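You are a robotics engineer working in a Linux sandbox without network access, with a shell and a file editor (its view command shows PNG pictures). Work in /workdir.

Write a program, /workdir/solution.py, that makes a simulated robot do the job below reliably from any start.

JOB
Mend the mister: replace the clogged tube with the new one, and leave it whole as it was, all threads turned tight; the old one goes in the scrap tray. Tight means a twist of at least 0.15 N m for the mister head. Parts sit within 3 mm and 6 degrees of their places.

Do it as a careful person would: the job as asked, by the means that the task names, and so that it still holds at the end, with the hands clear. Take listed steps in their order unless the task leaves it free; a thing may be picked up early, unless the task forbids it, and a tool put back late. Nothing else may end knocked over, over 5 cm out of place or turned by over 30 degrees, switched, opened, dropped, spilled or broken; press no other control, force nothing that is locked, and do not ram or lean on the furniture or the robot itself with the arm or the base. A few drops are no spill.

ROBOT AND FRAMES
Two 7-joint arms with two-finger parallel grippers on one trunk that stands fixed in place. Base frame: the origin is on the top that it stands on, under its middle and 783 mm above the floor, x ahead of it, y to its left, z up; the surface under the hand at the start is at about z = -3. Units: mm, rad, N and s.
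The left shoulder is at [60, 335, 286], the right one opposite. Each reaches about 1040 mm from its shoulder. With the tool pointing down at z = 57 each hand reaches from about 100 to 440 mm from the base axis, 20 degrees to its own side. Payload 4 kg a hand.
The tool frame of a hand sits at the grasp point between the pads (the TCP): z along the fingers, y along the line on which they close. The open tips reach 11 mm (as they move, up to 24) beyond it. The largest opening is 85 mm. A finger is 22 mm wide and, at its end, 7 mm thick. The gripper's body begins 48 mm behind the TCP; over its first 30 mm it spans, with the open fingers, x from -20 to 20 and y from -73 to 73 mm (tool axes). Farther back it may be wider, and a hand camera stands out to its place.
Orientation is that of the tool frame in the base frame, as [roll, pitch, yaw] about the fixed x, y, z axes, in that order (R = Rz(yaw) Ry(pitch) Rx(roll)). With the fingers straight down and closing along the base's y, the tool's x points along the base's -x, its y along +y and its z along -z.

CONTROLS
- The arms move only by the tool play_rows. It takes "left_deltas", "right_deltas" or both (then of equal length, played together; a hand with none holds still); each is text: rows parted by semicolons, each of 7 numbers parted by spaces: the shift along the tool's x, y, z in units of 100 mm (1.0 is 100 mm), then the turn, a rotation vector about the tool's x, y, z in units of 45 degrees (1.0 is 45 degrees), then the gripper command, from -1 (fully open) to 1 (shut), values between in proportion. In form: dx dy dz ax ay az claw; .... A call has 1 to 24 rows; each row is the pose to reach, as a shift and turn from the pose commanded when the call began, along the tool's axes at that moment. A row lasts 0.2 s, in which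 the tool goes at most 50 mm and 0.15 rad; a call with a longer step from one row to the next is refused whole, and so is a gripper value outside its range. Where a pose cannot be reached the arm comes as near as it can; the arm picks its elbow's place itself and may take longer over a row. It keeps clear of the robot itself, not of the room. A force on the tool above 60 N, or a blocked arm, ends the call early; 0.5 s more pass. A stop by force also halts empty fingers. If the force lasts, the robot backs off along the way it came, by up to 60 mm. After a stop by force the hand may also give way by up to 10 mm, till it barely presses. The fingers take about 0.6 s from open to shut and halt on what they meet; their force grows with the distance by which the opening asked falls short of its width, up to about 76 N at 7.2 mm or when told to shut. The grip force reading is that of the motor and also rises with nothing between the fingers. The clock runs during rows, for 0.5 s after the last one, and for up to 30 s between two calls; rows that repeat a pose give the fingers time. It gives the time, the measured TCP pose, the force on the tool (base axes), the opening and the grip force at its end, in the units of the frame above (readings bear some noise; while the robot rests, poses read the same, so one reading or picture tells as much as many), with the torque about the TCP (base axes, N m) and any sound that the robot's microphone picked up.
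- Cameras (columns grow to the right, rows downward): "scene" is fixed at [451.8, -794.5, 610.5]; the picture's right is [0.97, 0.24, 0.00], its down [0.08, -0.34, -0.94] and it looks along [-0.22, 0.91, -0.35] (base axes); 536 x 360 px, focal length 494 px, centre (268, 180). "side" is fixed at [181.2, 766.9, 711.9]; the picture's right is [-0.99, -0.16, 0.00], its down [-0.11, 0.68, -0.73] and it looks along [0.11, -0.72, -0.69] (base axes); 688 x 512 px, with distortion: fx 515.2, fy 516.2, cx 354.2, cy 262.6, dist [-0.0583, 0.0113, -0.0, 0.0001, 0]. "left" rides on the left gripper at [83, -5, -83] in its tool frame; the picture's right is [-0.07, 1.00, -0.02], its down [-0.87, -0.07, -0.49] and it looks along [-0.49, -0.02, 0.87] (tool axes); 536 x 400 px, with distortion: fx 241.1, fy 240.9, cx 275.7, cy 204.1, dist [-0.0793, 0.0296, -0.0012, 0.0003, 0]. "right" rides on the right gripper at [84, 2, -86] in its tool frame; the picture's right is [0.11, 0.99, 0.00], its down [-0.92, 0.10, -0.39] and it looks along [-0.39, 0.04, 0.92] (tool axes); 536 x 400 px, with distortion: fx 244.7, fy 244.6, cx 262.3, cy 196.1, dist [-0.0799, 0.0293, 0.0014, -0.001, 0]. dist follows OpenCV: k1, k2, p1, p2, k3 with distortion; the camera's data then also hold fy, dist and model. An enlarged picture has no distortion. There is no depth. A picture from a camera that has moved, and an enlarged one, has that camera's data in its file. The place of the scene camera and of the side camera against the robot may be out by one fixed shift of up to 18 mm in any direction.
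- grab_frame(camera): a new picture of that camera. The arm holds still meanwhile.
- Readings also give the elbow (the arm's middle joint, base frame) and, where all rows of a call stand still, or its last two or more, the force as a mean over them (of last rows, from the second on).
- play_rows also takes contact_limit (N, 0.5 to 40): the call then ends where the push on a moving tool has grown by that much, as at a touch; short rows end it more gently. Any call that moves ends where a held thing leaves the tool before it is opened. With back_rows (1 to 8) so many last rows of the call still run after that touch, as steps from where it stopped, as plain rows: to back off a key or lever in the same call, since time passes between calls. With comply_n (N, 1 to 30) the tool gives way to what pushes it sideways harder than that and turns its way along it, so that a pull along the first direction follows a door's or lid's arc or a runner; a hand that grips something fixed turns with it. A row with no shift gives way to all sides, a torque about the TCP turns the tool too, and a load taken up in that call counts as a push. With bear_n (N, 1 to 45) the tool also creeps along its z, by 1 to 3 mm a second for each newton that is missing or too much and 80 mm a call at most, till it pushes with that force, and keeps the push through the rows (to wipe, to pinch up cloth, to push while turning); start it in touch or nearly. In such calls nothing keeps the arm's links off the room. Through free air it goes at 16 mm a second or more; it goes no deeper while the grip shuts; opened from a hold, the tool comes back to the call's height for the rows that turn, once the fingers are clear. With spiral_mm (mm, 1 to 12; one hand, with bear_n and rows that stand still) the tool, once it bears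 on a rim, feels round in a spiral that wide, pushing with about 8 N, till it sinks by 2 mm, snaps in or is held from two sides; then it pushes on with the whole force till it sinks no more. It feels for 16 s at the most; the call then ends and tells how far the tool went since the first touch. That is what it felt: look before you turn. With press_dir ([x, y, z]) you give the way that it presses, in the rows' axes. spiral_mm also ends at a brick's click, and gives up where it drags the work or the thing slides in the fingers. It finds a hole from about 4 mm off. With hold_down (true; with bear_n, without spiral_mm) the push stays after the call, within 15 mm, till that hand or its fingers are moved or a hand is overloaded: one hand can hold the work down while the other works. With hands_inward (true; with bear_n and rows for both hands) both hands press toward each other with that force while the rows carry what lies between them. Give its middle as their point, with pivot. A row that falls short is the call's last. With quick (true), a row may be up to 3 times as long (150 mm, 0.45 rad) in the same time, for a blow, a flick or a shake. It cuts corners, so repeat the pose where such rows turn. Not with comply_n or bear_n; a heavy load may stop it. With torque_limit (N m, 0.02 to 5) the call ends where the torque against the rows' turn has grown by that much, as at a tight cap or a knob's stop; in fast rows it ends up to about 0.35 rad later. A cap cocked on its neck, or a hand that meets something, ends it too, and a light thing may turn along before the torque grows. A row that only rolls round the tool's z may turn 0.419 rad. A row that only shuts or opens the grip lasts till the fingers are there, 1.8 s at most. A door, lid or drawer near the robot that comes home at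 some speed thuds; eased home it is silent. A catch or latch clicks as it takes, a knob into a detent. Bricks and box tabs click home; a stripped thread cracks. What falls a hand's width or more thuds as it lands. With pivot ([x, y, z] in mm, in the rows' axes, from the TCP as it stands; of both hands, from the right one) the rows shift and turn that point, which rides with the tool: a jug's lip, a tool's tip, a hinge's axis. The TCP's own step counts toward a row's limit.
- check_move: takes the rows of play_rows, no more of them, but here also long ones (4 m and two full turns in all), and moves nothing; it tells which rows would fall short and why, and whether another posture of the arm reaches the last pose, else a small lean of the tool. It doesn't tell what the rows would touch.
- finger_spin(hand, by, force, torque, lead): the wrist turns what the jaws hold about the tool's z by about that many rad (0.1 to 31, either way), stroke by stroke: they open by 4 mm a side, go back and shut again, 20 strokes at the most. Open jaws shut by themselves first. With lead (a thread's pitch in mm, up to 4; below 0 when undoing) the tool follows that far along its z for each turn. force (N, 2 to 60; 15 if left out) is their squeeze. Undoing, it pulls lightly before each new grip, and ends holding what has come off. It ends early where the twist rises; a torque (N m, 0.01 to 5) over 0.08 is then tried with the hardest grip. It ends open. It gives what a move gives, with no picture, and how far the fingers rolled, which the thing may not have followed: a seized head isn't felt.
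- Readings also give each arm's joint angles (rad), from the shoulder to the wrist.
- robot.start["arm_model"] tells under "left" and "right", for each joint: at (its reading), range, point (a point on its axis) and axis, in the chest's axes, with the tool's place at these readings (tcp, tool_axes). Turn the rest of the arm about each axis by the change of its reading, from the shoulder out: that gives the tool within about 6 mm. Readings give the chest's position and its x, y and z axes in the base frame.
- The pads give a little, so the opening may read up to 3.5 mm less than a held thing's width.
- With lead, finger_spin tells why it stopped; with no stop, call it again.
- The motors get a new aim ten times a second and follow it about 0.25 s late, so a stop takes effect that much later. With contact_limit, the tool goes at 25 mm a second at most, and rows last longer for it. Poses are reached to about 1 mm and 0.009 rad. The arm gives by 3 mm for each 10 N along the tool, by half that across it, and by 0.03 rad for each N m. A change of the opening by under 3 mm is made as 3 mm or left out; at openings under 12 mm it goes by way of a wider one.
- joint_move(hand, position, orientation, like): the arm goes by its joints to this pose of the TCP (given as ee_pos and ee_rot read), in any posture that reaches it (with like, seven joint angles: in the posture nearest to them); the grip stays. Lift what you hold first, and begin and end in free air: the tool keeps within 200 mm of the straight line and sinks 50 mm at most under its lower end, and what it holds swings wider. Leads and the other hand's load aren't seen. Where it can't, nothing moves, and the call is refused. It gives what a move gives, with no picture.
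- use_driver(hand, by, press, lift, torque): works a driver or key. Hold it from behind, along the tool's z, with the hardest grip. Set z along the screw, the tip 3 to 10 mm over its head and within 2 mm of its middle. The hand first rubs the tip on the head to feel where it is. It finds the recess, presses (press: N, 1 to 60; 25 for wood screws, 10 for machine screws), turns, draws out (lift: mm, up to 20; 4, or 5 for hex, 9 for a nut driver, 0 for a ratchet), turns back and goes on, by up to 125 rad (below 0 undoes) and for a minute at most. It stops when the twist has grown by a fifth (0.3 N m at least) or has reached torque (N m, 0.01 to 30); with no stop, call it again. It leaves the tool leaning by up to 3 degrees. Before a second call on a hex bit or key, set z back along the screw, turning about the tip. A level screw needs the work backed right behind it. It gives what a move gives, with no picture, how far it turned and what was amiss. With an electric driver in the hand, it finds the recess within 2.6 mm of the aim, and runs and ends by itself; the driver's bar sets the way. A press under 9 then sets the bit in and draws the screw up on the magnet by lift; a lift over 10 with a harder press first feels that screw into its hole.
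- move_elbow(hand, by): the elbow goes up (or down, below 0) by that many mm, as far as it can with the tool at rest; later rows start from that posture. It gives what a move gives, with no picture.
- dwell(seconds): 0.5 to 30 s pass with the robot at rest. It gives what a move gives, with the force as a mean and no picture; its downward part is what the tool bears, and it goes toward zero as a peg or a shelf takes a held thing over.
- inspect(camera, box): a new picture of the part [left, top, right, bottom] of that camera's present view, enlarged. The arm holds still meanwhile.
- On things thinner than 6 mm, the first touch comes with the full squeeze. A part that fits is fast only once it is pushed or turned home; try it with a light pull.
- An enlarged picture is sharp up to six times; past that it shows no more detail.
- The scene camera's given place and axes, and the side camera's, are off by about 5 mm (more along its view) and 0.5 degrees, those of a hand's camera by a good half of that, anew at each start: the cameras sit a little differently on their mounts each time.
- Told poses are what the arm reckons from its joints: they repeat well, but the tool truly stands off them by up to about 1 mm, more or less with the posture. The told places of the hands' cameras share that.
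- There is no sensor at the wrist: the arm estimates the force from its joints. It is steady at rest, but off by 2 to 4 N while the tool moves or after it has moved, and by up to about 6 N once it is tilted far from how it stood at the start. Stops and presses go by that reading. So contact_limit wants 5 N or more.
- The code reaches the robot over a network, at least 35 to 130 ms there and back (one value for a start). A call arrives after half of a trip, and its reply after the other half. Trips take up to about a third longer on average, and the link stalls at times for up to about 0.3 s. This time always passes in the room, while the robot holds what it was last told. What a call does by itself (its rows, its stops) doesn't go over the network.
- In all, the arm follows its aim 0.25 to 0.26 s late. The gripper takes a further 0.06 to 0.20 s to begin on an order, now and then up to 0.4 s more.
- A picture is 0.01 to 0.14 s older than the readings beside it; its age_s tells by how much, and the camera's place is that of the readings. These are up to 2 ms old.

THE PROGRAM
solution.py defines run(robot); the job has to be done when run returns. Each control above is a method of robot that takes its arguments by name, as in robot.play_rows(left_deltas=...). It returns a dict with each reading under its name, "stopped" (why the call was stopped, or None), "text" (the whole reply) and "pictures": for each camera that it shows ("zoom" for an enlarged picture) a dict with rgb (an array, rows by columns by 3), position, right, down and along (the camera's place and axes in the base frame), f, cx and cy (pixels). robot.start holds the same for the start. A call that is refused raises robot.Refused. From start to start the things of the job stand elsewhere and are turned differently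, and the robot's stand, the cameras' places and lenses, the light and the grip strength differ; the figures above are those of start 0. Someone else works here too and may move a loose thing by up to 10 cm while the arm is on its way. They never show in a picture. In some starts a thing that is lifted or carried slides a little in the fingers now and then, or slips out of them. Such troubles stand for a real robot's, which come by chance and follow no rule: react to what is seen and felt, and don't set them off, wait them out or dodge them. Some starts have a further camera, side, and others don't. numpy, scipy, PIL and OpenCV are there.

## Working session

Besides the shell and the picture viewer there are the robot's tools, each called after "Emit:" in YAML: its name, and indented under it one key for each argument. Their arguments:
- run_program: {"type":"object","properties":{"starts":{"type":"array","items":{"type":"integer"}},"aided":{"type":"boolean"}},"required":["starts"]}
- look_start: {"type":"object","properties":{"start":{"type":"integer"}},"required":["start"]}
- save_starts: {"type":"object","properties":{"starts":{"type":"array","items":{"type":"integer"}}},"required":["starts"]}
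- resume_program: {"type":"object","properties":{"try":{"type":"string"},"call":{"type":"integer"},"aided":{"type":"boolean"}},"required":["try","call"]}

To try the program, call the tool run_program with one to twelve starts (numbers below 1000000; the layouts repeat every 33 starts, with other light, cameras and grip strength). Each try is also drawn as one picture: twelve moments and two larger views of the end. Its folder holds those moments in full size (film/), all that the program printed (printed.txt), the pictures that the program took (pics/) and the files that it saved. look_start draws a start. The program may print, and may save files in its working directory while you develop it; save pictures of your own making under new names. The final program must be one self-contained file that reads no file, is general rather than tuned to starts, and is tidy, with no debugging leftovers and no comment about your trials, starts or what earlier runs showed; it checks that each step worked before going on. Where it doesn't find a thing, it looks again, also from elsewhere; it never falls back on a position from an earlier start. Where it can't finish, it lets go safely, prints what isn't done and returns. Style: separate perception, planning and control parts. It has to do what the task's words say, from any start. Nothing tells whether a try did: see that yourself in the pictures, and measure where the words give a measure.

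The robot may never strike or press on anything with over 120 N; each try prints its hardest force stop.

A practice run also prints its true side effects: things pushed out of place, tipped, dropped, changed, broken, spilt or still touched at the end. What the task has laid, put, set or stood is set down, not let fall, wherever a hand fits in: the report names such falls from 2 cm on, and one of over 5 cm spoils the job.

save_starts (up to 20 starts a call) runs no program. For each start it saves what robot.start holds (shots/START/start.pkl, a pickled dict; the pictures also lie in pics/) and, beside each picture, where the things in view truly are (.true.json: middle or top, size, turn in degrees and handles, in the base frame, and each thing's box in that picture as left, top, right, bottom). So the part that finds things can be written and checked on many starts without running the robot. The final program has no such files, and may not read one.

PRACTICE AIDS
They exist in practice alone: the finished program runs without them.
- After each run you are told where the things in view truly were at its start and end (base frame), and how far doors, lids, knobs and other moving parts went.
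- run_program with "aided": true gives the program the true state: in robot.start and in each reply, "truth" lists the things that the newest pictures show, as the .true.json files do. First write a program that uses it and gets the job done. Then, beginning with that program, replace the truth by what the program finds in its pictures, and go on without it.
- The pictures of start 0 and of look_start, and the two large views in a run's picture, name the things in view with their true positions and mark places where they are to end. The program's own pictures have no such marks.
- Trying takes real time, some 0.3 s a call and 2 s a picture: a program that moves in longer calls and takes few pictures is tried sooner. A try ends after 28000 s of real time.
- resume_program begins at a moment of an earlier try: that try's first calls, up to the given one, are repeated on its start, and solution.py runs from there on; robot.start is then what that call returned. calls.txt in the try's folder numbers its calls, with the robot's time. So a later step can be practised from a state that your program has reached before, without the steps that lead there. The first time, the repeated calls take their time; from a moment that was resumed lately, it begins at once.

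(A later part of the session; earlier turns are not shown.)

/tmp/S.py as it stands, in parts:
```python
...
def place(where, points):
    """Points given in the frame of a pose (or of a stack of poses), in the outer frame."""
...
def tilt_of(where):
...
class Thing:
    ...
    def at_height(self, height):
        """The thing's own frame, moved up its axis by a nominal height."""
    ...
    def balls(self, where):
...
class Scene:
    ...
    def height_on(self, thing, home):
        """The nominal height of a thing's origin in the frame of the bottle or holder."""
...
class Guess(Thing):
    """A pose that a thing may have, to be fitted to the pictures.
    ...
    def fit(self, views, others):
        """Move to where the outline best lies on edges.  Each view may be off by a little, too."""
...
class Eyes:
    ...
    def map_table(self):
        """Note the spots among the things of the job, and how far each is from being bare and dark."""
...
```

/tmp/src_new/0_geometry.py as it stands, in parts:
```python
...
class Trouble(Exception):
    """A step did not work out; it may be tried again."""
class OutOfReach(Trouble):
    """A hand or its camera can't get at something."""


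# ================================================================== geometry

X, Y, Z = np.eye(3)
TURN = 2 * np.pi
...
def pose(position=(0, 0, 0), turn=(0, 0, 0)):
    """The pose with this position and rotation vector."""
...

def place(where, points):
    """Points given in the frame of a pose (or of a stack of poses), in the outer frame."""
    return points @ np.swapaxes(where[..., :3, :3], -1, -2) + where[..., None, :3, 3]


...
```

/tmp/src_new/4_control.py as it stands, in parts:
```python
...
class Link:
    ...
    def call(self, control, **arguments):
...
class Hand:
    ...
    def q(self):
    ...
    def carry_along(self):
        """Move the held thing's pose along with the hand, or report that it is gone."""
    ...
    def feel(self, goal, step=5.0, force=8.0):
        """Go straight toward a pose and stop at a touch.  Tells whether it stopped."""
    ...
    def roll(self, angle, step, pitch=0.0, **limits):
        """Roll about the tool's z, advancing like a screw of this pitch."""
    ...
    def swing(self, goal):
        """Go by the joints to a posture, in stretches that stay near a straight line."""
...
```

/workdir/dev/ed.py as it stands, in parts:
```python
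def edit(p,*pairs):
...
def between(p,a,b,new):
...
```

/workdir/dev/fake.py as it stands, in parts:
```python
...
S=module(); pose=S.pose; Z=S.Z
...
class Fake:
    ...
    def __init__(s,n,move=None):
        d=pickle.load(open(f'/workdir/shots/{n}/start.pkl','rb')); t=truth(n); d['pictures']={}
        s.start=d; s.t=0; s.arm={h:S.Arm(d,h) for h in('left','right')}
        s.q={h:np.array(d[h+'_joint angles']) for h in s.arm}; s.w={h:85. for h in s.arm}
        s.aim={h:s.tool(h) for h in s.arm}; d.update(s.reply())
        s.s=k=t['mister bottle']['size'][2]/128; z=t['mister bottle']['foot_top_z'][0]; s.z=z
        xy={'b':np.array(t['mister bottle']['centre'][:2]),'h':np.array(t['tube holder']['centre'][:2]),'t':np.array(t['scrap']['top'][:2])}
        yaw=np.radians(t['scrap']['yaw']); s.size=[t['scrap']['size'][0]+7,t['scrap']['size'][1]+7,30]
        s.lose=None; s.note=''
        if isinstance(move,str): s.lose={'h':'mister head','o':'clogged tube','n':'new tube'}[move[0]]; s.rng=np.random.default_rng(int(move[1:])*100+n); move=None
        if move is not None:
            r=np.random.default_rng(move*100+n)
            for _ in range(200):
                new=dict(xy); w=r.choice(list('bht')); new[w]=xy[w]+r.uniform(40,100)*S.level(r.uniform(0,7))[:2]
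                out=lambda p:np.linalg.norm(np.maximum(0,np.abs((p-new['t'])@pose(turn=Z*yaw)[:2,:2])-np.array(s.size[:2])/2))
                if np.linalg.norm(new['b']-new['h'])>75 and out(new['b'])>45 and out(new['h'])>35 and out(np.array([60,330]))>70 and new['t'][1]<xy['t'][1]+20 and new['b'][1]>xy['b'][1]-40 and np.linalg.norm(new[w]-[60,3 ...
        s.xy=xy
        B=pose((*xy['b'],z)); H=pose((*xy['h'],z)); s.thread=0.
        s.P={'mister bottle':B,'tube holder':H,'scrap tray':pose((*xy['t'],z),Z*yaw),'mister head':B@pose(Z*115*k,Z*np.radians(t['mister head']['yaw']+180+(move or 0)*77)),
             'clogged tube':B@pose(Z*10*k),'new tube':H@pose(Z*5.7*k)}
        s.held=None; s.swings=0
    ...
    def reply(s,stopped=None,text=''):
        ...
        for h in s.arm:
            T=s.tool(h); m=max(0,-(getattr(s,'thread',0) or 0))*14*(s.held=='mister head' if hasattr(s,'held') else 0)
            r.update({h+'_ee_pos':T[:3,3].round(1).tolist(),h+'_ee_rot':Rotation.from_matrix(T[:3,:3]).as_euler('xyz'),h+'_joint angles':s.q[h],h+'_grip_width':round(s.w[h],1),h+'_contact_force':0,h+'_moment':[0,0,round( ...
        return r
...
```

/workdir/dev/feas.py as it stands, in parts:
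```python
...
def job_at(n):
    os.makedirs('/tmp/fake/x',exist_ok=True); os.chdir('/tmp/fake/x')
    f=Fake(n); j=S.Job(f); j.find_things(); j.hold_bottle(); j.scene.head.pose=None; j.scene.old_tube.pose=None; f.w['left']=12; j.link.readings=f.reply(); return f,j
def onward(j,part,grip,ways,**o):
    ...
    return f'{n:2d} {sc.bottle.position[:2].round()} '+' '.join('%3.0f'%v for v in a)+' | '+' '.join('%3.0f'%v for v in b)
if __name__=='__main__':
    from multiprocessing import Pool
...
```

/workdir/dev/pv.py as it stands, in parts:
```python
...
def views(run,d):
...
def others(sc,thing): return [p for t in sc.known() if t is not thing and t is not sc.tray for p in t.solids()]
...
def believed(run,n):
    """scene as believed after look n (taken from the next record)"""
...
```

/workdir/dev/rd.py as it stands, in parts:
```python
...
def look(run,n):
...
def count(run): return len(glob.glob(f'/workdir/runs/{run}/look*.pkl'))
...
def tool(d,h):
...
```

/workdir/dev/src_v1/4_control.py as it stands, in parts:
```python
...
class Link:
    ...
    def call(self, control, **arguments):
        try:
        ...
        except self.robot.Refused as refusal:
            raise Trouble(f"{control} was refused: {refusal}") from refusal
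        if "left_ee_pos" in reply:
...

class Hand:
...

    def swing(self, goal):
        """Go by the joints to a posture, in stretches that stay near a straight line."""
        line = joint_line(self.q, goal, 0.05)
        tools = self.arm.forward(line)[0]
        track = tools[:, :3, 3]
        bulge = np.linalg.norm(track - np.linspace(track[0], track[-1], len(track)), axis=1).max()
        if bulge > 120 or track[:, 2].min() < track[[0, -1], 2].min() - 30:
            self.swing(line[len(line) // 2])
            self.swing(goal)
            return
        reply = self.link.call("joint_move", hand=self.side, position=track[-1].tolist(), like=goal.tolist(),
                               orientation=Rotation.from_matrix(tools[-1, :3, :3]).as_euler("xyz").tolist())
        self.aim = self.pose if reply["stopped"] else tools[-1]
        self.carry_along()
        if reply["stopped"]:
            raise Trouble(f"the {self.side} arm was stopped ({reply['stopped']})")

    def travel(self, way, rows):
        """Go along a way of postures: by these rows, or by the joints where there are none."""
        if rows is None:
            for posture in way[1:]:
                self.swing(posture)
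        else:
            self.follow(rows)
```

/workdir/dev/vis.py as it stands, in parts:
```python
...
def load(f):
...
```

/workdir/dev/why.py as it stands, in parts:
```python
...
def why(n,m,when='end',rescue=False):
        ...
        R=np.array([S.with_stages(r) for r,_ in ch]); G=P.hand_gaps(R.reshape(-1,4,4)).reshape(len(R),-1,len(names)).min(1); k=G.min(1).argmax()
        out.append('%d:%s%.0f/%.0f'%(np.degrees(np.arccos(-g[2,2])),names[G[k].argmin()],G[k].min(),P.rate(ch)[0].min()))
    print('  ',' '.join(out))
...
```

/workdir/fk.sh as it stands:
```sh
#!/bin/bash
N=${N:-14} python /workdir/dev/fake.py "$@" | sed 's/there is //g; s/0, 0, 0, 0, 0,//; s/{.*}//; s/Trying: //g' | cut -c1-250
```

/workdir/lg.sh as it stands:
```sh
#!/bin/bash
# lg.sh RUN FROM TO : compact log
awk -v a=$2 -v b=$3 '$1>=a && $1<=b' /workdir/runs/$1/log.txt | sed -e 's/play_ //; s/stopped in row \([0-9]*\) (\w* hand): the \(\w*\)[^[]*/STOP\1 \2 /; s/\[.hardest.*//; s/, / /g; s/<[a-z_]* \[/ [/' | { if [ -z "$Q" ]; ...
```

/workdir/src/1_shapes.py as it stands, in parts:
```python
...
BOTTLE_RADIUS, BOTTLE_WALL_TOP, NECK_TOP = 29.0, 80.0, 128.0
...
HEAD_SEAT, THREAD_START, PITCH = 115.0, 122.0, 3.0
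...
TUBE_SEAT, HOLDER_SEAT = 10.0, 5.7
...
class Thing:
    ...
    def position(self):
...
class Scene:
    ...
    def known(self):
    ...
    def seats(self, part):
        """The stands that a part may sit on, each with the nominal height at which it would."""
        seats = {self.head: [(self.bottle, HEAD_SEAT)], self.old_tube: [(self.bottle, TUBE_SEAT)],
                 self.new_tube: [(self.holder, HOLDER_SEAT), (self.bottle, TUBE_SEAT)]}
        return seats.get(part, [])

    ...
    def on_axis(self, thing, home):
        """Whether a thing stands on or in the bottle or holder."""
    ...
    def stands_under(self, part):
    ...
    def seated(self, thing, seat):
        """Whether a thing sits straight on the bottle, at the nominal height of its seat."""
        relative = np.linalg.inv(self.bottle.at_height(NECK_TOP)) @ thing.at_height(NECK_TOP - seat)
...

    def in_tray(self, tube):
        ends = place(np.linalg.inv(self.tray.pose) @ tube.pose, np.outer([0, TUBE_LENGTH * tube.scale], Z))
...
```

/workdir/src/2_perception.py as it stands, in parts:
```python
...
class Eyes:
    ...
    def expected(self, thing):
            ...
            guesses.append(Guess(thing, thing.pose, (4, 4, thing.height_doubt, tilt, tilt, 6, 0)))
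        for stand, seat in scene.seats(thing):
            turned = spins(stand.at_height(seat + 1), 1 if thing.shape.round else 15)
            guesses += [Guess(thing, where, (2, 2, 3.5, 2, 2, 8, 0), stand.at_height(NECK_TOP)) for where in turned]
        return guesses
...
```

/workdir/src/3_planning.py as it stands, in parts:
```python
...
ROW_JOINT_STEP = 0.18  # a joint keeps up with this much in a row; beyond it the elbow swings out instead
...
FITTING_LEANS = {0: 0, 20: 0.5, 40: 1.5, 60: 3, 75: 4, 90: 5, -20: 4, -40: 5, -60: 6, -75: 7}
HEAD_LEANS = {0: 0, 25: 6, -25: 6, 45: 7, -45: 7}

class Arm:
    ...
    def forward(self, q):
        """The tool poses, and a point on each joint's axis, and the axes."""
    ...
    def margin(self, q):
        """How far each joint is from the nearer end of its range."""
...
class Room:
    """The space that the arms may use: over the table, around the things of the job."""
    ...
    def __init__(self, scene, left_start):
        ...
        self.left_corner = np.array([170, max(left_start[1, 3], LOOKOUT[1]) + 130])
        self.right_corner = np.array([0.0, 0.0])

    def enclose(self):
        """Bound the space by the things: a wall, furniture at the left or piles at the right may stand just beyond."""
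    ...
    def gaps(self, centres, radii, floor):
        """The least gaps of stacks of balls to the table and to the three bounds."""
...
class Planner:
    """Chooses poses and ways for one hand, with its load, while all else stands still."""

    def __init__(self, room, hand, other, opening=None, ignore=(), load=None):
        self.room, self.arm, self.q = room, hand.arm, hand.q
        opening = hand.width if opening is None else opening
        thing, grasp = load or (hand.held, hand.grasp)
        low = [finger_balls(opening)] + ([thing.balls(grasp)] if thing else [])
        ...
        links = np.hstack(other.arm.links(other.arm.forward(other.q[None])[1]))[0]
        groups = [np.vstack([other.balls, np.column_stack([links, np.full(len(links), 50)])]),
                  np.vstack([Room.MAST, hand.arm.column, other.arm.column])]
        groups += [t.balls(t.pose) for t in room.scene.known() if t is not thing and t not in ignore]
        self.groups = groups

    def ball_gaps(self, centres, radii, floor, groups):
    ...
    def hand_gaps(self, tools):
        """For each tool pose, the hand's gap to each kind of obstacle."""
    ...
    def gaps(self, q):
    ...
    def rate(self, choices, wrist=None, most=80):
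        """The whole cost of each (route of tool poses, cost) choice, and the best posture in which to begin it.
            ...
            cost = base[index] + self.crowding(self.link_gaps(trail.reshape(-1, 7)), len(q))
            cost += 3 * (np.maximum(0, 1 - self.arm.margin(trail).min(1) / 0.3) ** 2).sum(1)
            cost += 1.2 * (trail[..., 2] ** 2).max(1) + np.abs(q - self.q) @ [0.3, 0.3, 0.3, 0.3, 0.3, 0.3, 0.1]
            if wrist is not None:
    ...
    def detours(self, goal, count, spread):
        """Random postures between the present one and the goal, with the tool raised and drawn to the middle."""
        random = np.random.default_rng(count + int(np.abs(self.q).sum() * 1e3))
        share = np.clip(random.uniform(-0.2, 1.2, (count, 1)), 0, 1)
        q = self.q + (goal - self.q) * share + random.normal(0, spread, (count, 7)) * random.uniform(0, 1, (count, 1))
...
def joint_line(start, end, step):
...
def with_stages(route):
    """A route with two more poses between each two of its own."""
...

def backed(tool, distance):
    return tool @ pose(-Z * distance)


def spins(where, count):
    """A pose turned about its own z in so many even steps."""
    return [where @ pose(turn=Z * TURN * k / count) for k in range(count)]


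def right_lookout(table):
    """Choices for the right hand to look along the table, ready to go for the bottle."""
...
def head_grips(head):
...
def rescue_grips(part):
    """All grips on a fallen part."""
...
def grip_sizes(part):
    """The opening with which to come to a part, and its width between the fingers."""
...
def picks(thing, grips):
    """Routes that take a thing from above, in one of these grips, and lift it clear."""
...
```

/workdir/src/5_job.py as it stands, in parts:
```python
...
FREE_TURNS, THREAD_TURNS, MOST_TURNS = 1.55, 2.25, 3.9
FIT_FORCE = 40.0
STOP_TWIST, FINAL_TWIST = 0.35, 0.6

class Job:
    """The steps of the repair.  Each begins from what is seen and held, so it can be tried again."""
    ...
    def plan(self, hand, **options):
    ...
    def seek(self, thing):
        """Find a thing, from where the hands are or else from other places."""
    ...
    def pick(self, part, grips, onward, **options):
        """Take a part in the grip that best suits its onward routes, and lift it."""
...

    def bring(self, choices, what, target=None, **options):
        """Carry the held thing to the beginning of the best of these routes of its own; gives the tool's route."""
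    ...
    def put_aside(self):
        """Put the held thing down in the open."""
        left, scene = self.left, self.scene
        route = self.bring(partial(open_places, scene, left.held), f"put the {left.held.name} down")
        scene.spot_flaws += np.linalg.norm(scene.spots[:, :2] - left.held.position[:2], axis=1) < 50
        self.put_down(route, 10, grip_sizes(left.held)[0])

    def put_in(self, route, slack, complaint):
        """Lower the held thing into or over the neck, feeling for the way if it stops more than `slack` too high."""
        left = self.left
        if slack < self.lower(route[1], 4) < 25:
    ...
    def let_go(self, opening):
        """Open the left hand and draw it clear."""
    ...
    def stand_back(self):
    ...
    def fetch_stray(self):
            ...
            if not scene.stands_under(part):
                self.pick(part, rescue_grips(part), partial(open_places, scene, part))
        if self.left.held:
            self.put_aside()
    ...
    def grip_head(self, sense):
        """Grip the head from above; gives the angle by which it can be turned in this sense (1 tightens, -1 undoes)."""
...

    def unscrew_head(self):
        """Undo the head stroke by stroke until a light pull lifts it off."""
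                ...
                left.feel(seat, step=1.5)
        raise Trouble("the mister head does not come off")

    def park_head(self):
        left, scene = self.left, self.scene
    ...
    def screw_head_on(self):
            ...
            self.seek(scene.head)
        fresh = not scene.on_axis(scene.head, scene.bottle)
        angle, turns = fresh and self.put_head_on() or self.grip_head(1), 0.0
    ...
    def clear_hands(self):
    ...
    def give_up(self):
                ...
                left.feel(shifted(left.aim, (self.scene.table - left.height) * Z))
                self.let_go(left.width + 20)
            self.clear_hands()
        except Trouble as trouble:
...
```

```bash
cd /workdir/dev && python - <<'E'
from feas import *
np.set_printoptions(precision=2)
rec=pickle.load(open('/workdir/runs/022_start5/rec.pkl','rb'))
f,j=job_at(5); arm=j.left.arm; P=j.plan(j.left,opening=30)
print(arm.low,arm.high)
def feat(a,w):
    line=S.joint_line(a,w,0.05); G=P.gaps(line); t=arm.forward(line)[0][:,:3,3]
    return dict(marg=arm.margin(w).min().round(2),j=arm.margin(w).argmin(),q6=w[5].round(2),q2=w[1].round(2),gap=G.min().round(),k=G.min(0).argmin(),own=G[:,-1].min().round(),dq=np.abs(a-w).max().round(2),sink=(t[[0,-1],2].min()-t[:,2].min()).round())
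for a,w,got,e in rec:
    if e: print('REF',got,w,{k:float(v) for k,v in feat(got,w).items()})
ok=[(a,w,got) for a,w,got,e in rec if not e]
F=[feat(a,w) for a,w,_ in ok]
for k in F[0]: print(k,np.percentile([abs(x[k]) for x in F],[0,2,10,50,90,100]))
dev=np.array([np.abs(w-g).max() for a,w,g in ok]); print('dev',np.percentile(dev,[50,90,98,100]))
for i in np.argsort(-dev)[:5]: print(ok[i][1],ok[i][2])
E
```

```text
[-3.05 -2.2  -3.05  0.03 -3.05 -2.04 -3.05] [3.05 2.2  3.05 2.53 3.05 2.04 3.05]
REF [-1.06  0.08 -0.27  2.39 -0.36  1.23  1.64] [ 0.82  0.47  0.    1.9   0.05  1.59 -1.7 ] {'marg': 0.45, 'j': 5.0, 'q6': 1.59, 'q2': 0.47, 'gap': -2.0, 'k': 14.0, 'own': 50.0, 'dq': 3.34, 'sink': 0.0}
REF [ 1.24 -0.1   0.3   2.39 -1.15 -0.29 -0.35] [ 2.88 -0.35  0.7   2.45 -2.57 -1.55  1.95] {'marg': 0.08, 'j': 3.0, 'q6': -1.55, 'q2': -0.35, 'gap': 3.0, 'k': 4.0, 'own': 20.0, 'dq': 2.3, 'sink': 1.0}
REF [ 0.07 -0.08 -0.47  2.38 -1.14 -0.02  1.16] [-0.23 -0.03 -0.66  2.44 -2.8  -0.69  1.73] {'marg': 0.09, 'j': 3.0, 'q6': -0.69, 'q2': -0.03, 'gap': 27.0, 'k': 3.0, 'own': 110.0, 'dq': 1.66, 'sink': 0.0}
REF [ 0.45  0.28  0.69  2.18 -0.21  0.72 -2.53] [-0.44 -1.17 -0.03  2.26 -0.66  1.01 -1.49] {'marg': 0.27, 'j': 3.0, 'q6': 1.01, 'q2': -1.17, 'gap': 69.0, 'k': 3.0, 'own': 126.0, 'dq': 1.45, 'sink': 0.0}
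marg [0.01 0.02 0.08 0.21 0.44 0.67]
j [0. 3. 3. 3. 4. 6.]
q6 [0.13 0.26 0.44 0.95 1.42 1.88]
q2 [0.   0.01 0.05 0.25 0.55 1.25]
gap [  0.    10.28  16.    30.    69.   108.  ]
k [ 2.  2.  2.  3. 12. 25.]
own [ 13.    43.14  66.   119.   159.   197.  ]
dq [0.17 0.34 0.51 1.19 2.59 5.36]
sink [ 0.  0.  0.  0.  3. 64.]
dev [0.03 0.12 0.21 0.63]
[ 0.08 -0.73 -0.47  2.01 -2.7  -0.4   1.48] [ 0.52 -0.6  -0.43  2.01 -2.07 -0.69  0.92]
[ 0.69 -0.02  0.3   2.46 -1.89 -0.33  0.93] [ 0.14 -0.01 -0.24  2.45 -1.88 -0.33  0.92]
[ 0.33 -0.02  0.    2.07  0.08  1.15  1.3 ] [ 0.01 -0.02 -0.32  2.06  0.07  1.15  1.31]
[ 0.47  0.02  0.03  2.14 -0.35  0.92  0.96] [ 0.2   0.03 -0.25  2.13 -0.34  0.92  0.95]
[-0.72  0.01 -0.3   2.25 -0.16  0.57 -2.37] [-0.5   0.   -0.08  2.25 -0.17  0.57 -2.38]
```

```bash
cd /workdir && python - <<'E'
import sys; sys.path.insert(0,'dev')
from ed import *
edit('src/3_planning.py',('''        random = np.random.default_rng(count + int(np.abs(self.q).sum() * 1e3))
''','''        random = self.room.random
'''),('''        self.right_corner = np.array([0.0, 0.0])
''','''        self.right_corner = np.array([0.0, 0.0])
        self.random = np.random.default_rng(0)
'''),('HEAD_LEANS = {0: 0, 25: 6, -25: 6, 45: 7, -45: 7}','HEAD_LEANS = {0: 0, 22: 10, -22: 10, 45: 14, -45: 14}'))
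between('src/4_control.py','    def swing(self','    def travel','''    def swing(self, goal):
        """Go by the joints to a posture, in stretches that stay near a straight line and that the robot accepts."""
        line = joint_line(self.q, goal, 0.05)
        tools = self.arm.forward(line)[0]
        track = tools[:, :3, 3]
        bulge = np.linalg.norm(track - np.linspace(track[0], track[-1], len(track)), axis=1).max()
        if bulge < 120 and track[:, 2].min() > track[[0, -1], 2].min() - 30:
            try:
                return self.move_joints(tools[-1], goal)
            except Refusal:
                if len(line) < 8:
                    raise
        self.swing(line[len(line) // 2])
        return self.swing(goal)

    def move_joints(self, tool, posture):
        reply = self.link.call("joint_move", hand=self.side, position=tool[:3, 3].tolist(), like=posture.tolist(),
                               orientation=Rotation.from_matrix(tool[:3, :3]).as_euler("xyz").tolist())
        self.aim = self.pose if reply["stopped"] else tool
        self.carry_along()
        if reply["stopped"]:
            raise Trouble(f"the {self.side} arm was stopped ({reply['stopped']})")

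''')
edit('src/4_control.py',('raise Trouble(f"{control} was refused','raise Refusal(f"{control} was refused'))
edit('src/0_geometry.py',('''can't get at something."""
''','''can't get at something."""


class Refusal(Trouble):
    """The robot would not take a call."""
'''))
edit('src/1_shapes.py',('''    def in_tray(self''','''    def head_on_thread(self):
        return self.seated(self.head, THREAD_START + 2)

    def in_tray(self'''),('"""Whether a thing sits straight on the bottle, at the nominal height of its seat."""','"""Whether a thing sits straight on the bottle, down at the nominal height of its seat."""'))
edit('src/5_job.py',('''        left, scene = self.left, self.scene
        if not left.held:
            self.seek(scene.head)
        if scene.on_axis(scene.head, scene.bottle):
            self.unscrew_head()
''','''        left, scene = self.left, self.scene
        if not left.held:
            self.seek(scene.head)
        if scene.head_on_thread():
            self.unscrew_head()
        elif not left.held and scene.stands_under(scene.head):
            self.take_up(scene.head)
'''),('''                self.pick(part, rescue_grips(part), partial(open_places, scene, part))
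''','''                self.take_up(part)
'''),('''    def bring(self, choices''','''    def take_up(self, part):
        """Pick a fallen part in any grip in which it can be put aside."""
        self.pick(part, rescue_grips(part), partial(open_places, self.scene, part))

    def bring(self, choices'''),
('fresh = not scene.on_axis(scene.head, scene.bottle)','fresh = not scene.head_on_thread()'))
E
cd dev; cat > why2.py <<'E'
from feas import *
import rd
K=['floor','rightC','leftC','far','other','mast']
def restore(run,n):
    d=rd.look(run,n); f=Fake(int(run.split('start')[1])%33); os.chdir('/tmp/fake/x'); j=S.Job(f); sc=j.scene
    for h in('left','right'): f.q[h]=np.array(d['readings'][h+'_joint angles']); f.w[h]=d['readings'][h+'_grip_width']; f.aim[h]=f.tool(h)
    j.link.readings=f.reply()
    sc.scale,sc.tray.scale,sc.table=d['scale'],d['tray'],d['table']
    for t in (sc.bottle,sc.holder,sc.tray,*sc.parts): t.pose=d['belief'].get(t.name)
    j.eyes.map_table(); j.room.enclose(); return j,d
def why(j,part,grips,ways,**o):
    sc=j.scene; ig=[part,*sc.stands_under(part)]
    P=j.plan(j.left,opening=S.grip_sizes(part)[0],ignore=ig); names=K+[t.name[-6:] for t in sc.known() if t not in ig]
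    print('== at',part.position.round(),'axis',part.pose[:3,2].round(2),'x',part.pose[:3,0].round(2),'leftC',j.room.left_corner.round()); out=[]
    for g,c in grips:
        ch=list(S.picks(part,[(g,c)]))
        if not ch: continue
        R=np.array([S.with_stages(r) for r,_ in ch]); G=P.hand_gaps(R.reshape(-1,4,4)).reshape(len(R),-1,len(names)).min(1); k=G.min(1).argmax(); r=P.rate(ch)[0].min()
        out.append('%d:%s%.0f'%(np.degrees(np.arccos(-g[2,2])),names[G[k].argmin()],G[k].min())+('/%.0f+%.0f'%(r,onward(j,part,g,ways,**o)) if np.isfinite(r) else ''))
    print('  ',' '.join(out))
if __name__=='__main__':
    for run,n in eval(sys.argv[1]):
        j,d=restore(run,n); h=j.scene.head; print(d['truth'].get('mister head',{}).get('tilt'),end=' ')
        why(j,h,S.head_grips(h),S.partial(S.open_places,j.scene,h))
E
python why2.py "[('020_start0',29),('020_start5',33),('020_start22',10)]"
```

```text
98 == at [217. 320.  17.] axis [ 0.3  0.9 -0.1] x [-0.9  0.3 -0. ] leftC [170. 459.]
   65:leftC-92 65:leftC-92 80:leftC-24 80:leftC-13 95:p tray-2 95:p tray-2 110:p tray-1 110:p tray-1 125:p tray-2 125:p tray-2 140:p tray-4 140:p tray-4 160:floor-10 160:floor-51
0 == at [280. 393.  -6.] axis [0. 0. 1.] x [0.1 1.  0. ] leftC [154. 558.]
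   0:holder42 21:floor44 21:leftC-9 45:w tube8/19+6 45:leftC-126 0:holder42 21:leftC-9 21:w tube25 45:leftC-126 45:w tube-24
21 == at [203. 413. 121.] axis [ 0.  -0.2  1. ] x [-0.5 -0.9 -0.1] leftC [115. 704.]
   0:mast4/6+12 21:other28/11+10 21:mast-20 45:d tube28/15+17 45:mast-35 0:other19/3+12 21:mast-17 21:other28/11+10 45:mast-35 45:d tube28/15+17
```

```bash
cd /workdir && python - <<'E'
import sys; sys.path.insert(0,'dev')
from ed import *
edit('src/3_planning.py',('''    """Chooses poses and ways for one hand, with its load, while all else stands still."""

    def __init__(self, room, hand, other, opening=None, ignore=(), load=None):''','''    """Chooses poses and ways for one hand, with its load, while all else stands still.

    The hand may come closer to the things by `graze` than the balls that cover them allow.
    """

    def __init__(self, room, hand, other, opening=None, ignore=(), load=None, graze=0.0):'''),
('''        groups = [np.vstack([other.balls, np.column_stack([links, np.full(len(links), 50)])]),
                  np.vstack([Room.MAST, hand.arm.column, other.arm.column])]
        groups += [t.balls(t.pose) for t in room.scene.known() if t is not thing and t not in ignore]
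        self.groups = groups
''','''        self.groups = [np.vstack([other.balls, np.column_stack([links, np.full(len(links), 50)])]),
                       np.vstack([Room.MAST, hand.arm.column, other.arm.column])]
        self.groups += [t.balls(t.pose) - (0, 0, 0, graze) for t in room.scene.known() if t not in (thing, *ignore)]
'''),
('''            cost += 3 * (np.maximum(0, 1 - self.arm.margin(trail).min(1) / 0.3) ** 2).sum(1)
''','''            cost += np.interp(self.arm.margin(trail).min(1), (0, 0.05, 0.15, 0.3), (7, 2.1, 0.7, 0)).sum(1)
'''))
edit('src/5_job.py',('partial(open_places, self.scene, part))','partial(open_places, self.scene, part), graze=5.0)'))
E
cat > /tmp/t.py <<'E'
import sys; sys.path.insert(0,'/workdir/dev')
from pv import *
import time
run='020_start22'
for n in (8,9,10):
    d,sc=believed(run,n); V=views(run,d); th=sc.head; oth=others(sc,th); t=d['truth']['mister head']
    def rep(g): return '%.2f E%.1f tilt %.0f'%(g.evidence,np.linalg.norm(S.place(g.pose,np.array([[14.75,0,30]])*g.scale)[0]-t['centre']),np.degrees(S.tilt_of(g.pose)))
    for name,h,pitch,doubt in (('plain',116,0,(2,2,3.5,2,2,8,0)),('wide',126,0,(3,3,3,9,9,8,0)),('cock',126,15,(3,3,3,6,6,8,0))):
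        G=[S.Guess(th,w@S.pose(turn=S.Y*np.radians(pitch)),doubt,sc.bottle.at_height(128)).fit(V,oth) for w in S.spins(sc.bottle.at_height(h),15)]
        g=max(G,key=lambda g:g.evidence); out=[rep(g)]
        for _ in range(2):
            g=S.Guess(th,g.pose,(4,4,3,5,5,6,0)).fit(V,oth); out.append(rep(g))
        print(n,name,out,t['tilt'],'h %.0f'%sc.height_on(g,sc.bottle),g.pose[2,:2].round(2))
E
python /tmp/t.py
```

```text
Traceback (most recent call last):
  File "/tmp/t.py", line 9, in <module>
    G=[S.Guess(th,w@S.pose(turn=S.Y*np.radians(pitch)),doubt,sc.bottle.at_height(128)).fit(V,oth) for w in S.spins(sc.bottle.at_height(h),15)]
                                                                                                           ^^^^^^^
AttributeError: module 'S' has no attribute 'spins'
```

```bash
cd /workdir && python - <<'E'
import sys; sys.path.insert(0,'dev')
from ed import *
t='''def backed(tool, distance):
    return tool @ pose(-Z * distance)


def spins(where, count):
    """A pose turned about its own z in so many even steps."""
    return [where @ pose(turn=Z * TURN * k / count) for k in range(count)]


'''
edit('src/3_planning.py',(t,''))
edit('src/0_geometry.py',('def place(where',t+'def place(where'))
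E
python /tmp/t.py
```

```text
8 plain ['0.35 E5.0 tilt 4', '0.47 E3.7 tilt 13', '0.62 E0.6 tilt 20'] 21 h 132 [-0.3 -0.1]
8 wide ['0.50 E1.7 tilt 17', '0.62 E0.6 tilt 21', '0.62 E0.5 tilt 21'] 21 h 132 [-0.3 -0.1]
8 cock ['0.62 E0.4 tilt 20', '0.62 E0.5 tilt 21', '0.62 E0.5 tilt 21'] 21 h 132 [-0.3 -0.1]
9 plain ['0.23 E35.9 tilt 1', '0.24 E35.1 tilt 2', '0.24 E34.5 tilt 3'] 21 h 130 [0.1 0. ]
9 wide ['0.64 E1.1 tilt 21', '0.64 E1.2 tilt 21', '0.64 E1.2 tilt 21'] 21 h 132 [-0.3 -0.1]
9 cock ['0.64 E1.1 tilt 21', '0.64 E1.2 tilt 21', '0.64 E1.2 tilt 21'] 21 h 132 [-0.3 -0.1]
10 plain ['0.21 E35.5 tilt 1', '0.23 E34.6 tilt 2', '0.23 E34.0 tilt 3'] 21 h 129 [0.1 0. ]
10 wide ['0.62 E1.7 tilt 20', '0.62 E1.8 tilt 20', '0.62 E1.8 tilt 20'] 21 h 132 [-0.3 -0.1]
10 cock ['0.62 E1.7 tilt 20', '0.62 E1.8 tilt 20', '0.62 E1.8 tilt 20'] 21 h 132 [-0.3 -0.1]
```

```bash
cd /workdir && python - <<'E'
import sys; sys.path.insert(0,'dev')
from rd import *
for run in ('020_start3','020_start5'):
    last=None; out=[]
    cs={int(l.split()[0][1:]):l.split()[1] for l in open(f'runs/{run}/see.txt')}
    for n in range(1,count(run)+1):
        d=look(run,n); t=d['truth'].get('mister bottle')
        if t: out.append(f"{cs[n]}:{t['centre'][0]:.0f},{t['centre'][1]:.0f}/{t['yaw']:.0f}/{t['tilt']:.0f}")
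    print(run,' '.join(out))
E
Q= W=170 ./lg.sh 020_start3 14 30; grep "tube True" runs/020_start3/see.txt | sed 's/|.*| clo/clo/; s/|.*| new\*/new*/' | cut -c1-90 | grep -v "| $"
```

```text
020_start3 c7:340,193/-178/0 c11:340,193/-178/0 c16:340,194/-178/0 c22:340,194/-178/0 c32:340,193/-179/0 c42:340,193/-179/0 c54:341,193/-179/0 c65:341,193/-179/0 c70:341,193/-179/0 c81:338,182/-21/4 c88:338,183/-21/3 c91:337,183/-21/4 c96:337,183/-21/4 c107:337,183/-21/4 c112:337,183/-21/4 c123:337,183/-21/4 c126:337,183/-21/4 c133:337,183/-21/4 c139:337,183/-21/3 c149:337,183/-21/3 c154:337,183/-21/3 c163:337,183/-21/3 c166:337,183/-21/3 c172:337,183/-21/3 c177:337,183/-21/3 c186:337,183/-21/3 c189:337,183/-21/3 c199:337,183/-21/2 c204:337,183/-21/2 c214:337,183/-21/2 c219:337,183/-21/2 c228:337,183/-21/2 c231:337,183/-21/2 c238:337,183/-21/2 c248:336,181/-22/0 c254:336,181/-22/0
020_start5 c8:236,219/-177/0 c12:236,219/-177/0 c17:235,220/-177/0 c22:235,220/-177/0 c32:235,220/-177/0 c42:235,220/-177/0 c52:235,220/-177/0 c65:235,221/-177/0 c76:236,220/-178/0 c81:236,220/-178/0 c92:236,218/-58/1 c99:236,218/-58/1 c105:236,218/-58/1 c115:236,218/-58/1 c120:236,218/-58/1 c130:236,218/-58/1 c133:236,218/-58/1 c139:236,218/-58/1 c143:236,218/-58/1 c148:236,218/-58/1 c158:236,218/-58/1 c163:236,218/-58/1 c172:236,218/-58/1 c175:236,218/-58/1 c181:236,218/-58/1 c186:236,217/-58/1 c195:236,217/-59/1 c198:236,217/-59/1 c208:236,217/-59/1 c215:236,216/-59/1 c225:236,216/-59/1 c230:236,216/-59/1 c237:236,216/-59/1
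14 t 41.5 set_opening<grip<hold_bottle [3] R [339.2 187.3 68.2] F [0.5 -1.6 -1.2] Mz 0.09 0.03 w 55.2 q7 0.2  
17 t 44.4 set_opening<grip<grip_head [3] L [290.3 260.0 330.1] F [-0.2 1.6 -1.4] Mz -0.02 0.08 w 48.4 q7 -0.2  
18 t 49.9 travel<_t<go [24] L [339.1 198.5 241.8] F [0.5 -1.4 2.8] Mz 0.17 0.08 w 48.4 q7 2.2  
19 t 50.9 travel<_t<go [2] L [341.2 193.0 234.8] F [0.8 0.3 -1.9] Mz 0.12 0.08 w 48.4 q7 2.3  
20 t 51.7 move<settle<go [1] L [341.2 193.0 235.1] F [0.7 0.2 -1.8] Mz 0.12 0.09 w 48.4 q7 2.3  
23 t 53.1 move<settle<reach [1] L [341.2 193.0 235.0] F [0.9 0.2 -1.4] Mz 0.06 0.07 w 48.4 q7 2.4  
24 t 56.5 feel<_f<grip [14 8.0] L [340.9 193.0 170.2] F [-0.2 0.4 0.6] Mz 0.06 0.12 w 48.4 q7 2.3  
25 t 58.0 set_opening<grip<grip_head [3] L [340.8 193.3 170.4] F [-0.2 1.1 0.5] Mz 0.08 -0.02 w 23.7 q7 2.3  
26 t 62.3 roll<unscrew_head<park_head [18] L [340.4 193.2 172.0] F [-3.4 0.4 1.3] Mz -0.19 0.31 w 23.7 q7 -0.7  
27 t 64.3 set_opening<release<let_go [3] L [340.2 193.1 172.1] F [0.2 0.6 -0.1] Mz -0.14 0.21 w 48.0 q7 -0.7  
28 t 65.5 move<let_go<grip_head [3] L [340.4 193.7 237.0] F [-0.7 -0.1 0.2] Mz 0.03 0.2 w 48.0 q7 -0.7  
29 t 75.3 joint swing<travel<_t [] L [341.2 192.9 237.0] F [2.4 -0.4 0.0] Mz 0.03 0.21 w 48.0 q7 2.4  
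30 t 76.0 move<settle<go [1] L [341.2 192.8 237.0] F [2.4 -0.4 0.0] Mz 0.03 0.2 w 48.0 q7 2.4  
L1 c7 locat new tube True 0s new*1 -1.50/0 new E1.0
L12 c91 locat clogged tube True 1s clo*1 0.63/92 d6.2 E3.2
L13 c96 locat clogged tube True 1s clo*1 0.65/156 d5.6 E1.7
L14 c107 locat clogged tube True 0s clo*1 0.72/147 new E2.2
L15 c112 locat clogged tube True 0s clo*1 0.66/151 d4.8 E1.8
L18 c133 locat clogged tube True 5s clo*6 0.59/233 new E1.7
L18 c133 locat new tube True 0s | new*1 0.61/201 d1.4 E0.7
L19 c139 locat new tube True 1s new*1 0.67/217 d1.5 E1.5
L20 c149 locat new tube True 1s new*1 0.05/91 new E1.5
L21 c154 locat new tube True 1s new*1 0.65/219 d3.8 E2.2
L24 c172 locat new tube True 1s new*1 0.60/119 new E1.6
L25 c177 locat new tube True 1s new*1 0.74/165 d3.4 E1.3
L28 c199 locat new tube True 1s new*1 0.75/165 d2.5 E1.3
```

```bash
cd /workdir && Q= W=170 ./lg.sh 020_start3 71 79; Q= W=170 ./lg.sh 020_start5 82 88; grep -E "^L(8|9) " runs/020_start3/see.txt runs/020_start5/see.txt | sed 's/|.*| head/head/' | cut -c1-120; python - <<'E'
import sys; sys.path.insert(0,'dev')
from rd import *
for run in ('020_start3','020_start5'):
    for n in (7,8,9): t=look(run,n)['truth']['mister head']; print(run,n,t['centre'],t['tilt'])
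E
```

```text
71 t 160.2 move<settle<reach [1] L [341.2 193.1 240.8] F [-0.6 -0.8 0.1] Mz 0.03 0.35 w 48.4 q7 2.4  
72 t 163.6 feel<_f<grip [14 8.0] L [341.6 192.6 174.7] F [-0.1 -0.9 1.4] Mz 0.17 0.37 w 48.4 q7 2.3  
73 t 165.2 set_opening<grip<grip_head [3] L [341.5 193.2 175.5] F [-0.8 -0.8 0.7] Mz -0.08 0.33 w 23.7 q7 2.3  
74 t 169.8 roll<unscrew_head<park_head [18] L [337.8 189.3 176.7] F [-3.9 -4.1 -0.6] Mz -2.39 2.84 w 28.4 q7 -0.6  
75 t 171.8 feel<_f<unscrew_head [7 6] L [340.4 191.9 185.7] F [-1.5 -3.8 -1.8] Mz -0.21 0.26 w 24.8 q7 -0.7  
76 t 174.2 feel<_f<unscrew_head [9 8.0] L [341.3 192.9 227.5] F [0.4 0.0 1.7] Mz 0.07 0.25 w 24.4 q7 -0.7  
77 t 176.8 joint swing<travel<_t [] L [394.3 304.9 216.6] F [-0.8 -1.1 -0.3] Mz 0.1 0.25 w 24.4 q7 -0.9  
78 t 178.4 joint swing<travel<_t [] L [384.8 281.8 100.0] F [0.3 -0.9 1.4] Mz 0.04 0.27 w 24.4 q7 -0.9  
79 t 179.2 move<settle<go [1] L [385.1 281.7 101.0] F [0.3 -0.9 1.5] Mz 0.04 0.25 w 24.4 q7 -0.9  
82 t 181.0 move<settle<reach [1] L [235.5 218.7 235.3] F [0.6 0.8 -1.5] Mz -0.1 0.15 w 48.4 q7 1.2  
83 t 184.1 feel<_f<grip [13 8.0] L [235.3 218.9 169.7] F [-0.6 0.9 -0.7] Mz 0.08 0.14 w 48.4 q7 1.2  
84 t 185.9 set_opening<grip<grip_head [3] L [235.3 218.8 169.7] F [-0.7 0.9 -0.6] Mz 0.1 0.12 w 22.8 q7 1.2  
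85 t 190.1 roll<unscrew_head<park_head [18] L [235.2 219.1 170.6] F [-0.2 0.0 -0.6] Mz 0.06 0.06 w 24.0 q7 -2.0  
86 t 192.1 feel<_f<unscrew_head [7 6] L [235.2 219.0 179.9] F [0.7 0.6 -1.2] Mz -0.12 0.11 w 24.0 q7 -2.0  
87 t 194.4 feel<_f<unscrew_head [9 8.0] L [235.1 218.8 220.6] F [-0.9 1.5 -1.6] Mz -0.11 0.1 w 23.6 q7 -1.9  
88 t 198.5 joint swing<travel<_t [] L [309.8 360.7 185.4] F [0.6 0.6 -1.2] Mz 0.0 0.09 w 23.6 q7 -1.5  
runs/020_start3/see.txt:L8 c65 locat mister head True 2s head*14 0.69/365 new E1.7
runs/020_start3/see.txt:L9 c70 locat mister head True 0s head*1 0.65/403 d0.9 E1.3
runs/020_start5/see.txt:L8 c65 locat mister head True 0s head*1 0.75/366 d1.0 E1.2
runs/020_start5/see.txt:L9 c76 locat mister head True 3s head*14 0.60/342 new E0.8
020_start3 7 [354.0, 197.0, 141.0] 0
020_start3 8 [328.0, 190.0, 142.0] 0
020_start3 9 [328.0, 190.0, 142.0] 0
020_start5 7 [233.0, 207.0, 135.0] 0
020_start5 8 [238.0, 233.0, 136.0] 0
020_start5 9 [233.0, 206.0, 136.0] 0
```

```bash
cd /workdir && python - <<'E'
import sys; sys.path.insert(0,'dev')
from ed import *
between('src/5_job.py','    def unscrew_head','    def park_head','''    def lift_head_off(self):
        """Pull lightly on the held head.  Tells whether it came off."""
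        left, seat = self.left, self.left.aim
        caught = left.feel(backed(seat, 9), step=1.5, force=6) or left.feel(backed(seat, 50))
        if caught:
            left.feel(seat, step=1.5)
        return not caught

    def unscrew_head(self):
        """Undo the head stroke by stroke until a light pull lifts it off."""
        scene = self.scene
        angle, turns, stiff = self.grip_head(-1), 0.0, False
        while turns < MOST_TURNS:
            risen = scene.height_on(scene.head, scene.bottle) > THREAD_START - 2
            if (risen or stiff or turns > THREAD_TURNS) and self.lift_head_off():
                return
            if turns:
                angle = self.grip_head(-1)
            stiff = self.left.roll(-angle, ROW_JOINT_STEP, PITCH * scene.scale, torque_limit=UNDOING_TWIST)
            turns += angle / TURN
        raise Trouble("the mister head does not come off")

''')
edit('src/5_job.py',('STOP_TWIST, FINAL_TWIST = 0.35, 0.6','STOP_TWIST, FINAL_TWIST, UNDOING_TWIST = 0.35, 0.6, 1.5'),
('''                self.let_go(left.width + 20)
            self.clear_hands()''','''                self.let_go(left.width + 20)
            self.stand_back()'''))
edit('src/1_shapes.py',('''        """The stands that a part may sit on, each with the nominal height at which it would."""
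        seats = {self.head: [(self.bottle, HEAD_SEAT)], self.old_tube: [(self.bottle, TUBE_SEAT)],
                 self.new_tube: [(self.holder, HOLDER_SEAT), (self.bottle, TUBE_SEAT)]}
''','''        """The stands that a part may sit on, each with a nominal height and the degrees by which it may lean there."""
        seats = {self.head: [(self.bottle, HEAD_SEAT, 2), (self.bottle, NECK_TOP - 3, 9)],
                 self.old_tube: [(self.bottle, TUBE_SEAT, 2)],
                 self.new_tube: [(self.holder, HOLDER_SEAT, 2), (self.bottle, TUBE_SEAT, 2)]}
'''))
edit('src/2_perception.py',('for stand, seat in scene.seats(thing):','for stand, seat, lean in scene.seats(thing):'),('(2, 2, 3.5, 2, 2, 8, 0)','(2, 2, 3.5, lean, lean, 8, 0)'))
E
./fk.sh "[(22,1),(5,None),(4,2),(10,'h1')]" && ./build.sh dev dev/drop.py
```

```text
4 runs 1 with trouble 1 failed
4 2 FAIL  t=168 cpu=6 swings=10 leans=[0, 0, 0, 0, 0] drop=-1  no room to grip the clogged tube.
t [369.  388.  389.6 390. ]; cpu [ 9.  10.  12.4 13. ]; swings [17.  19.  25.4 27. ]; drop [16.  16.  20.8 22. ]; 
```

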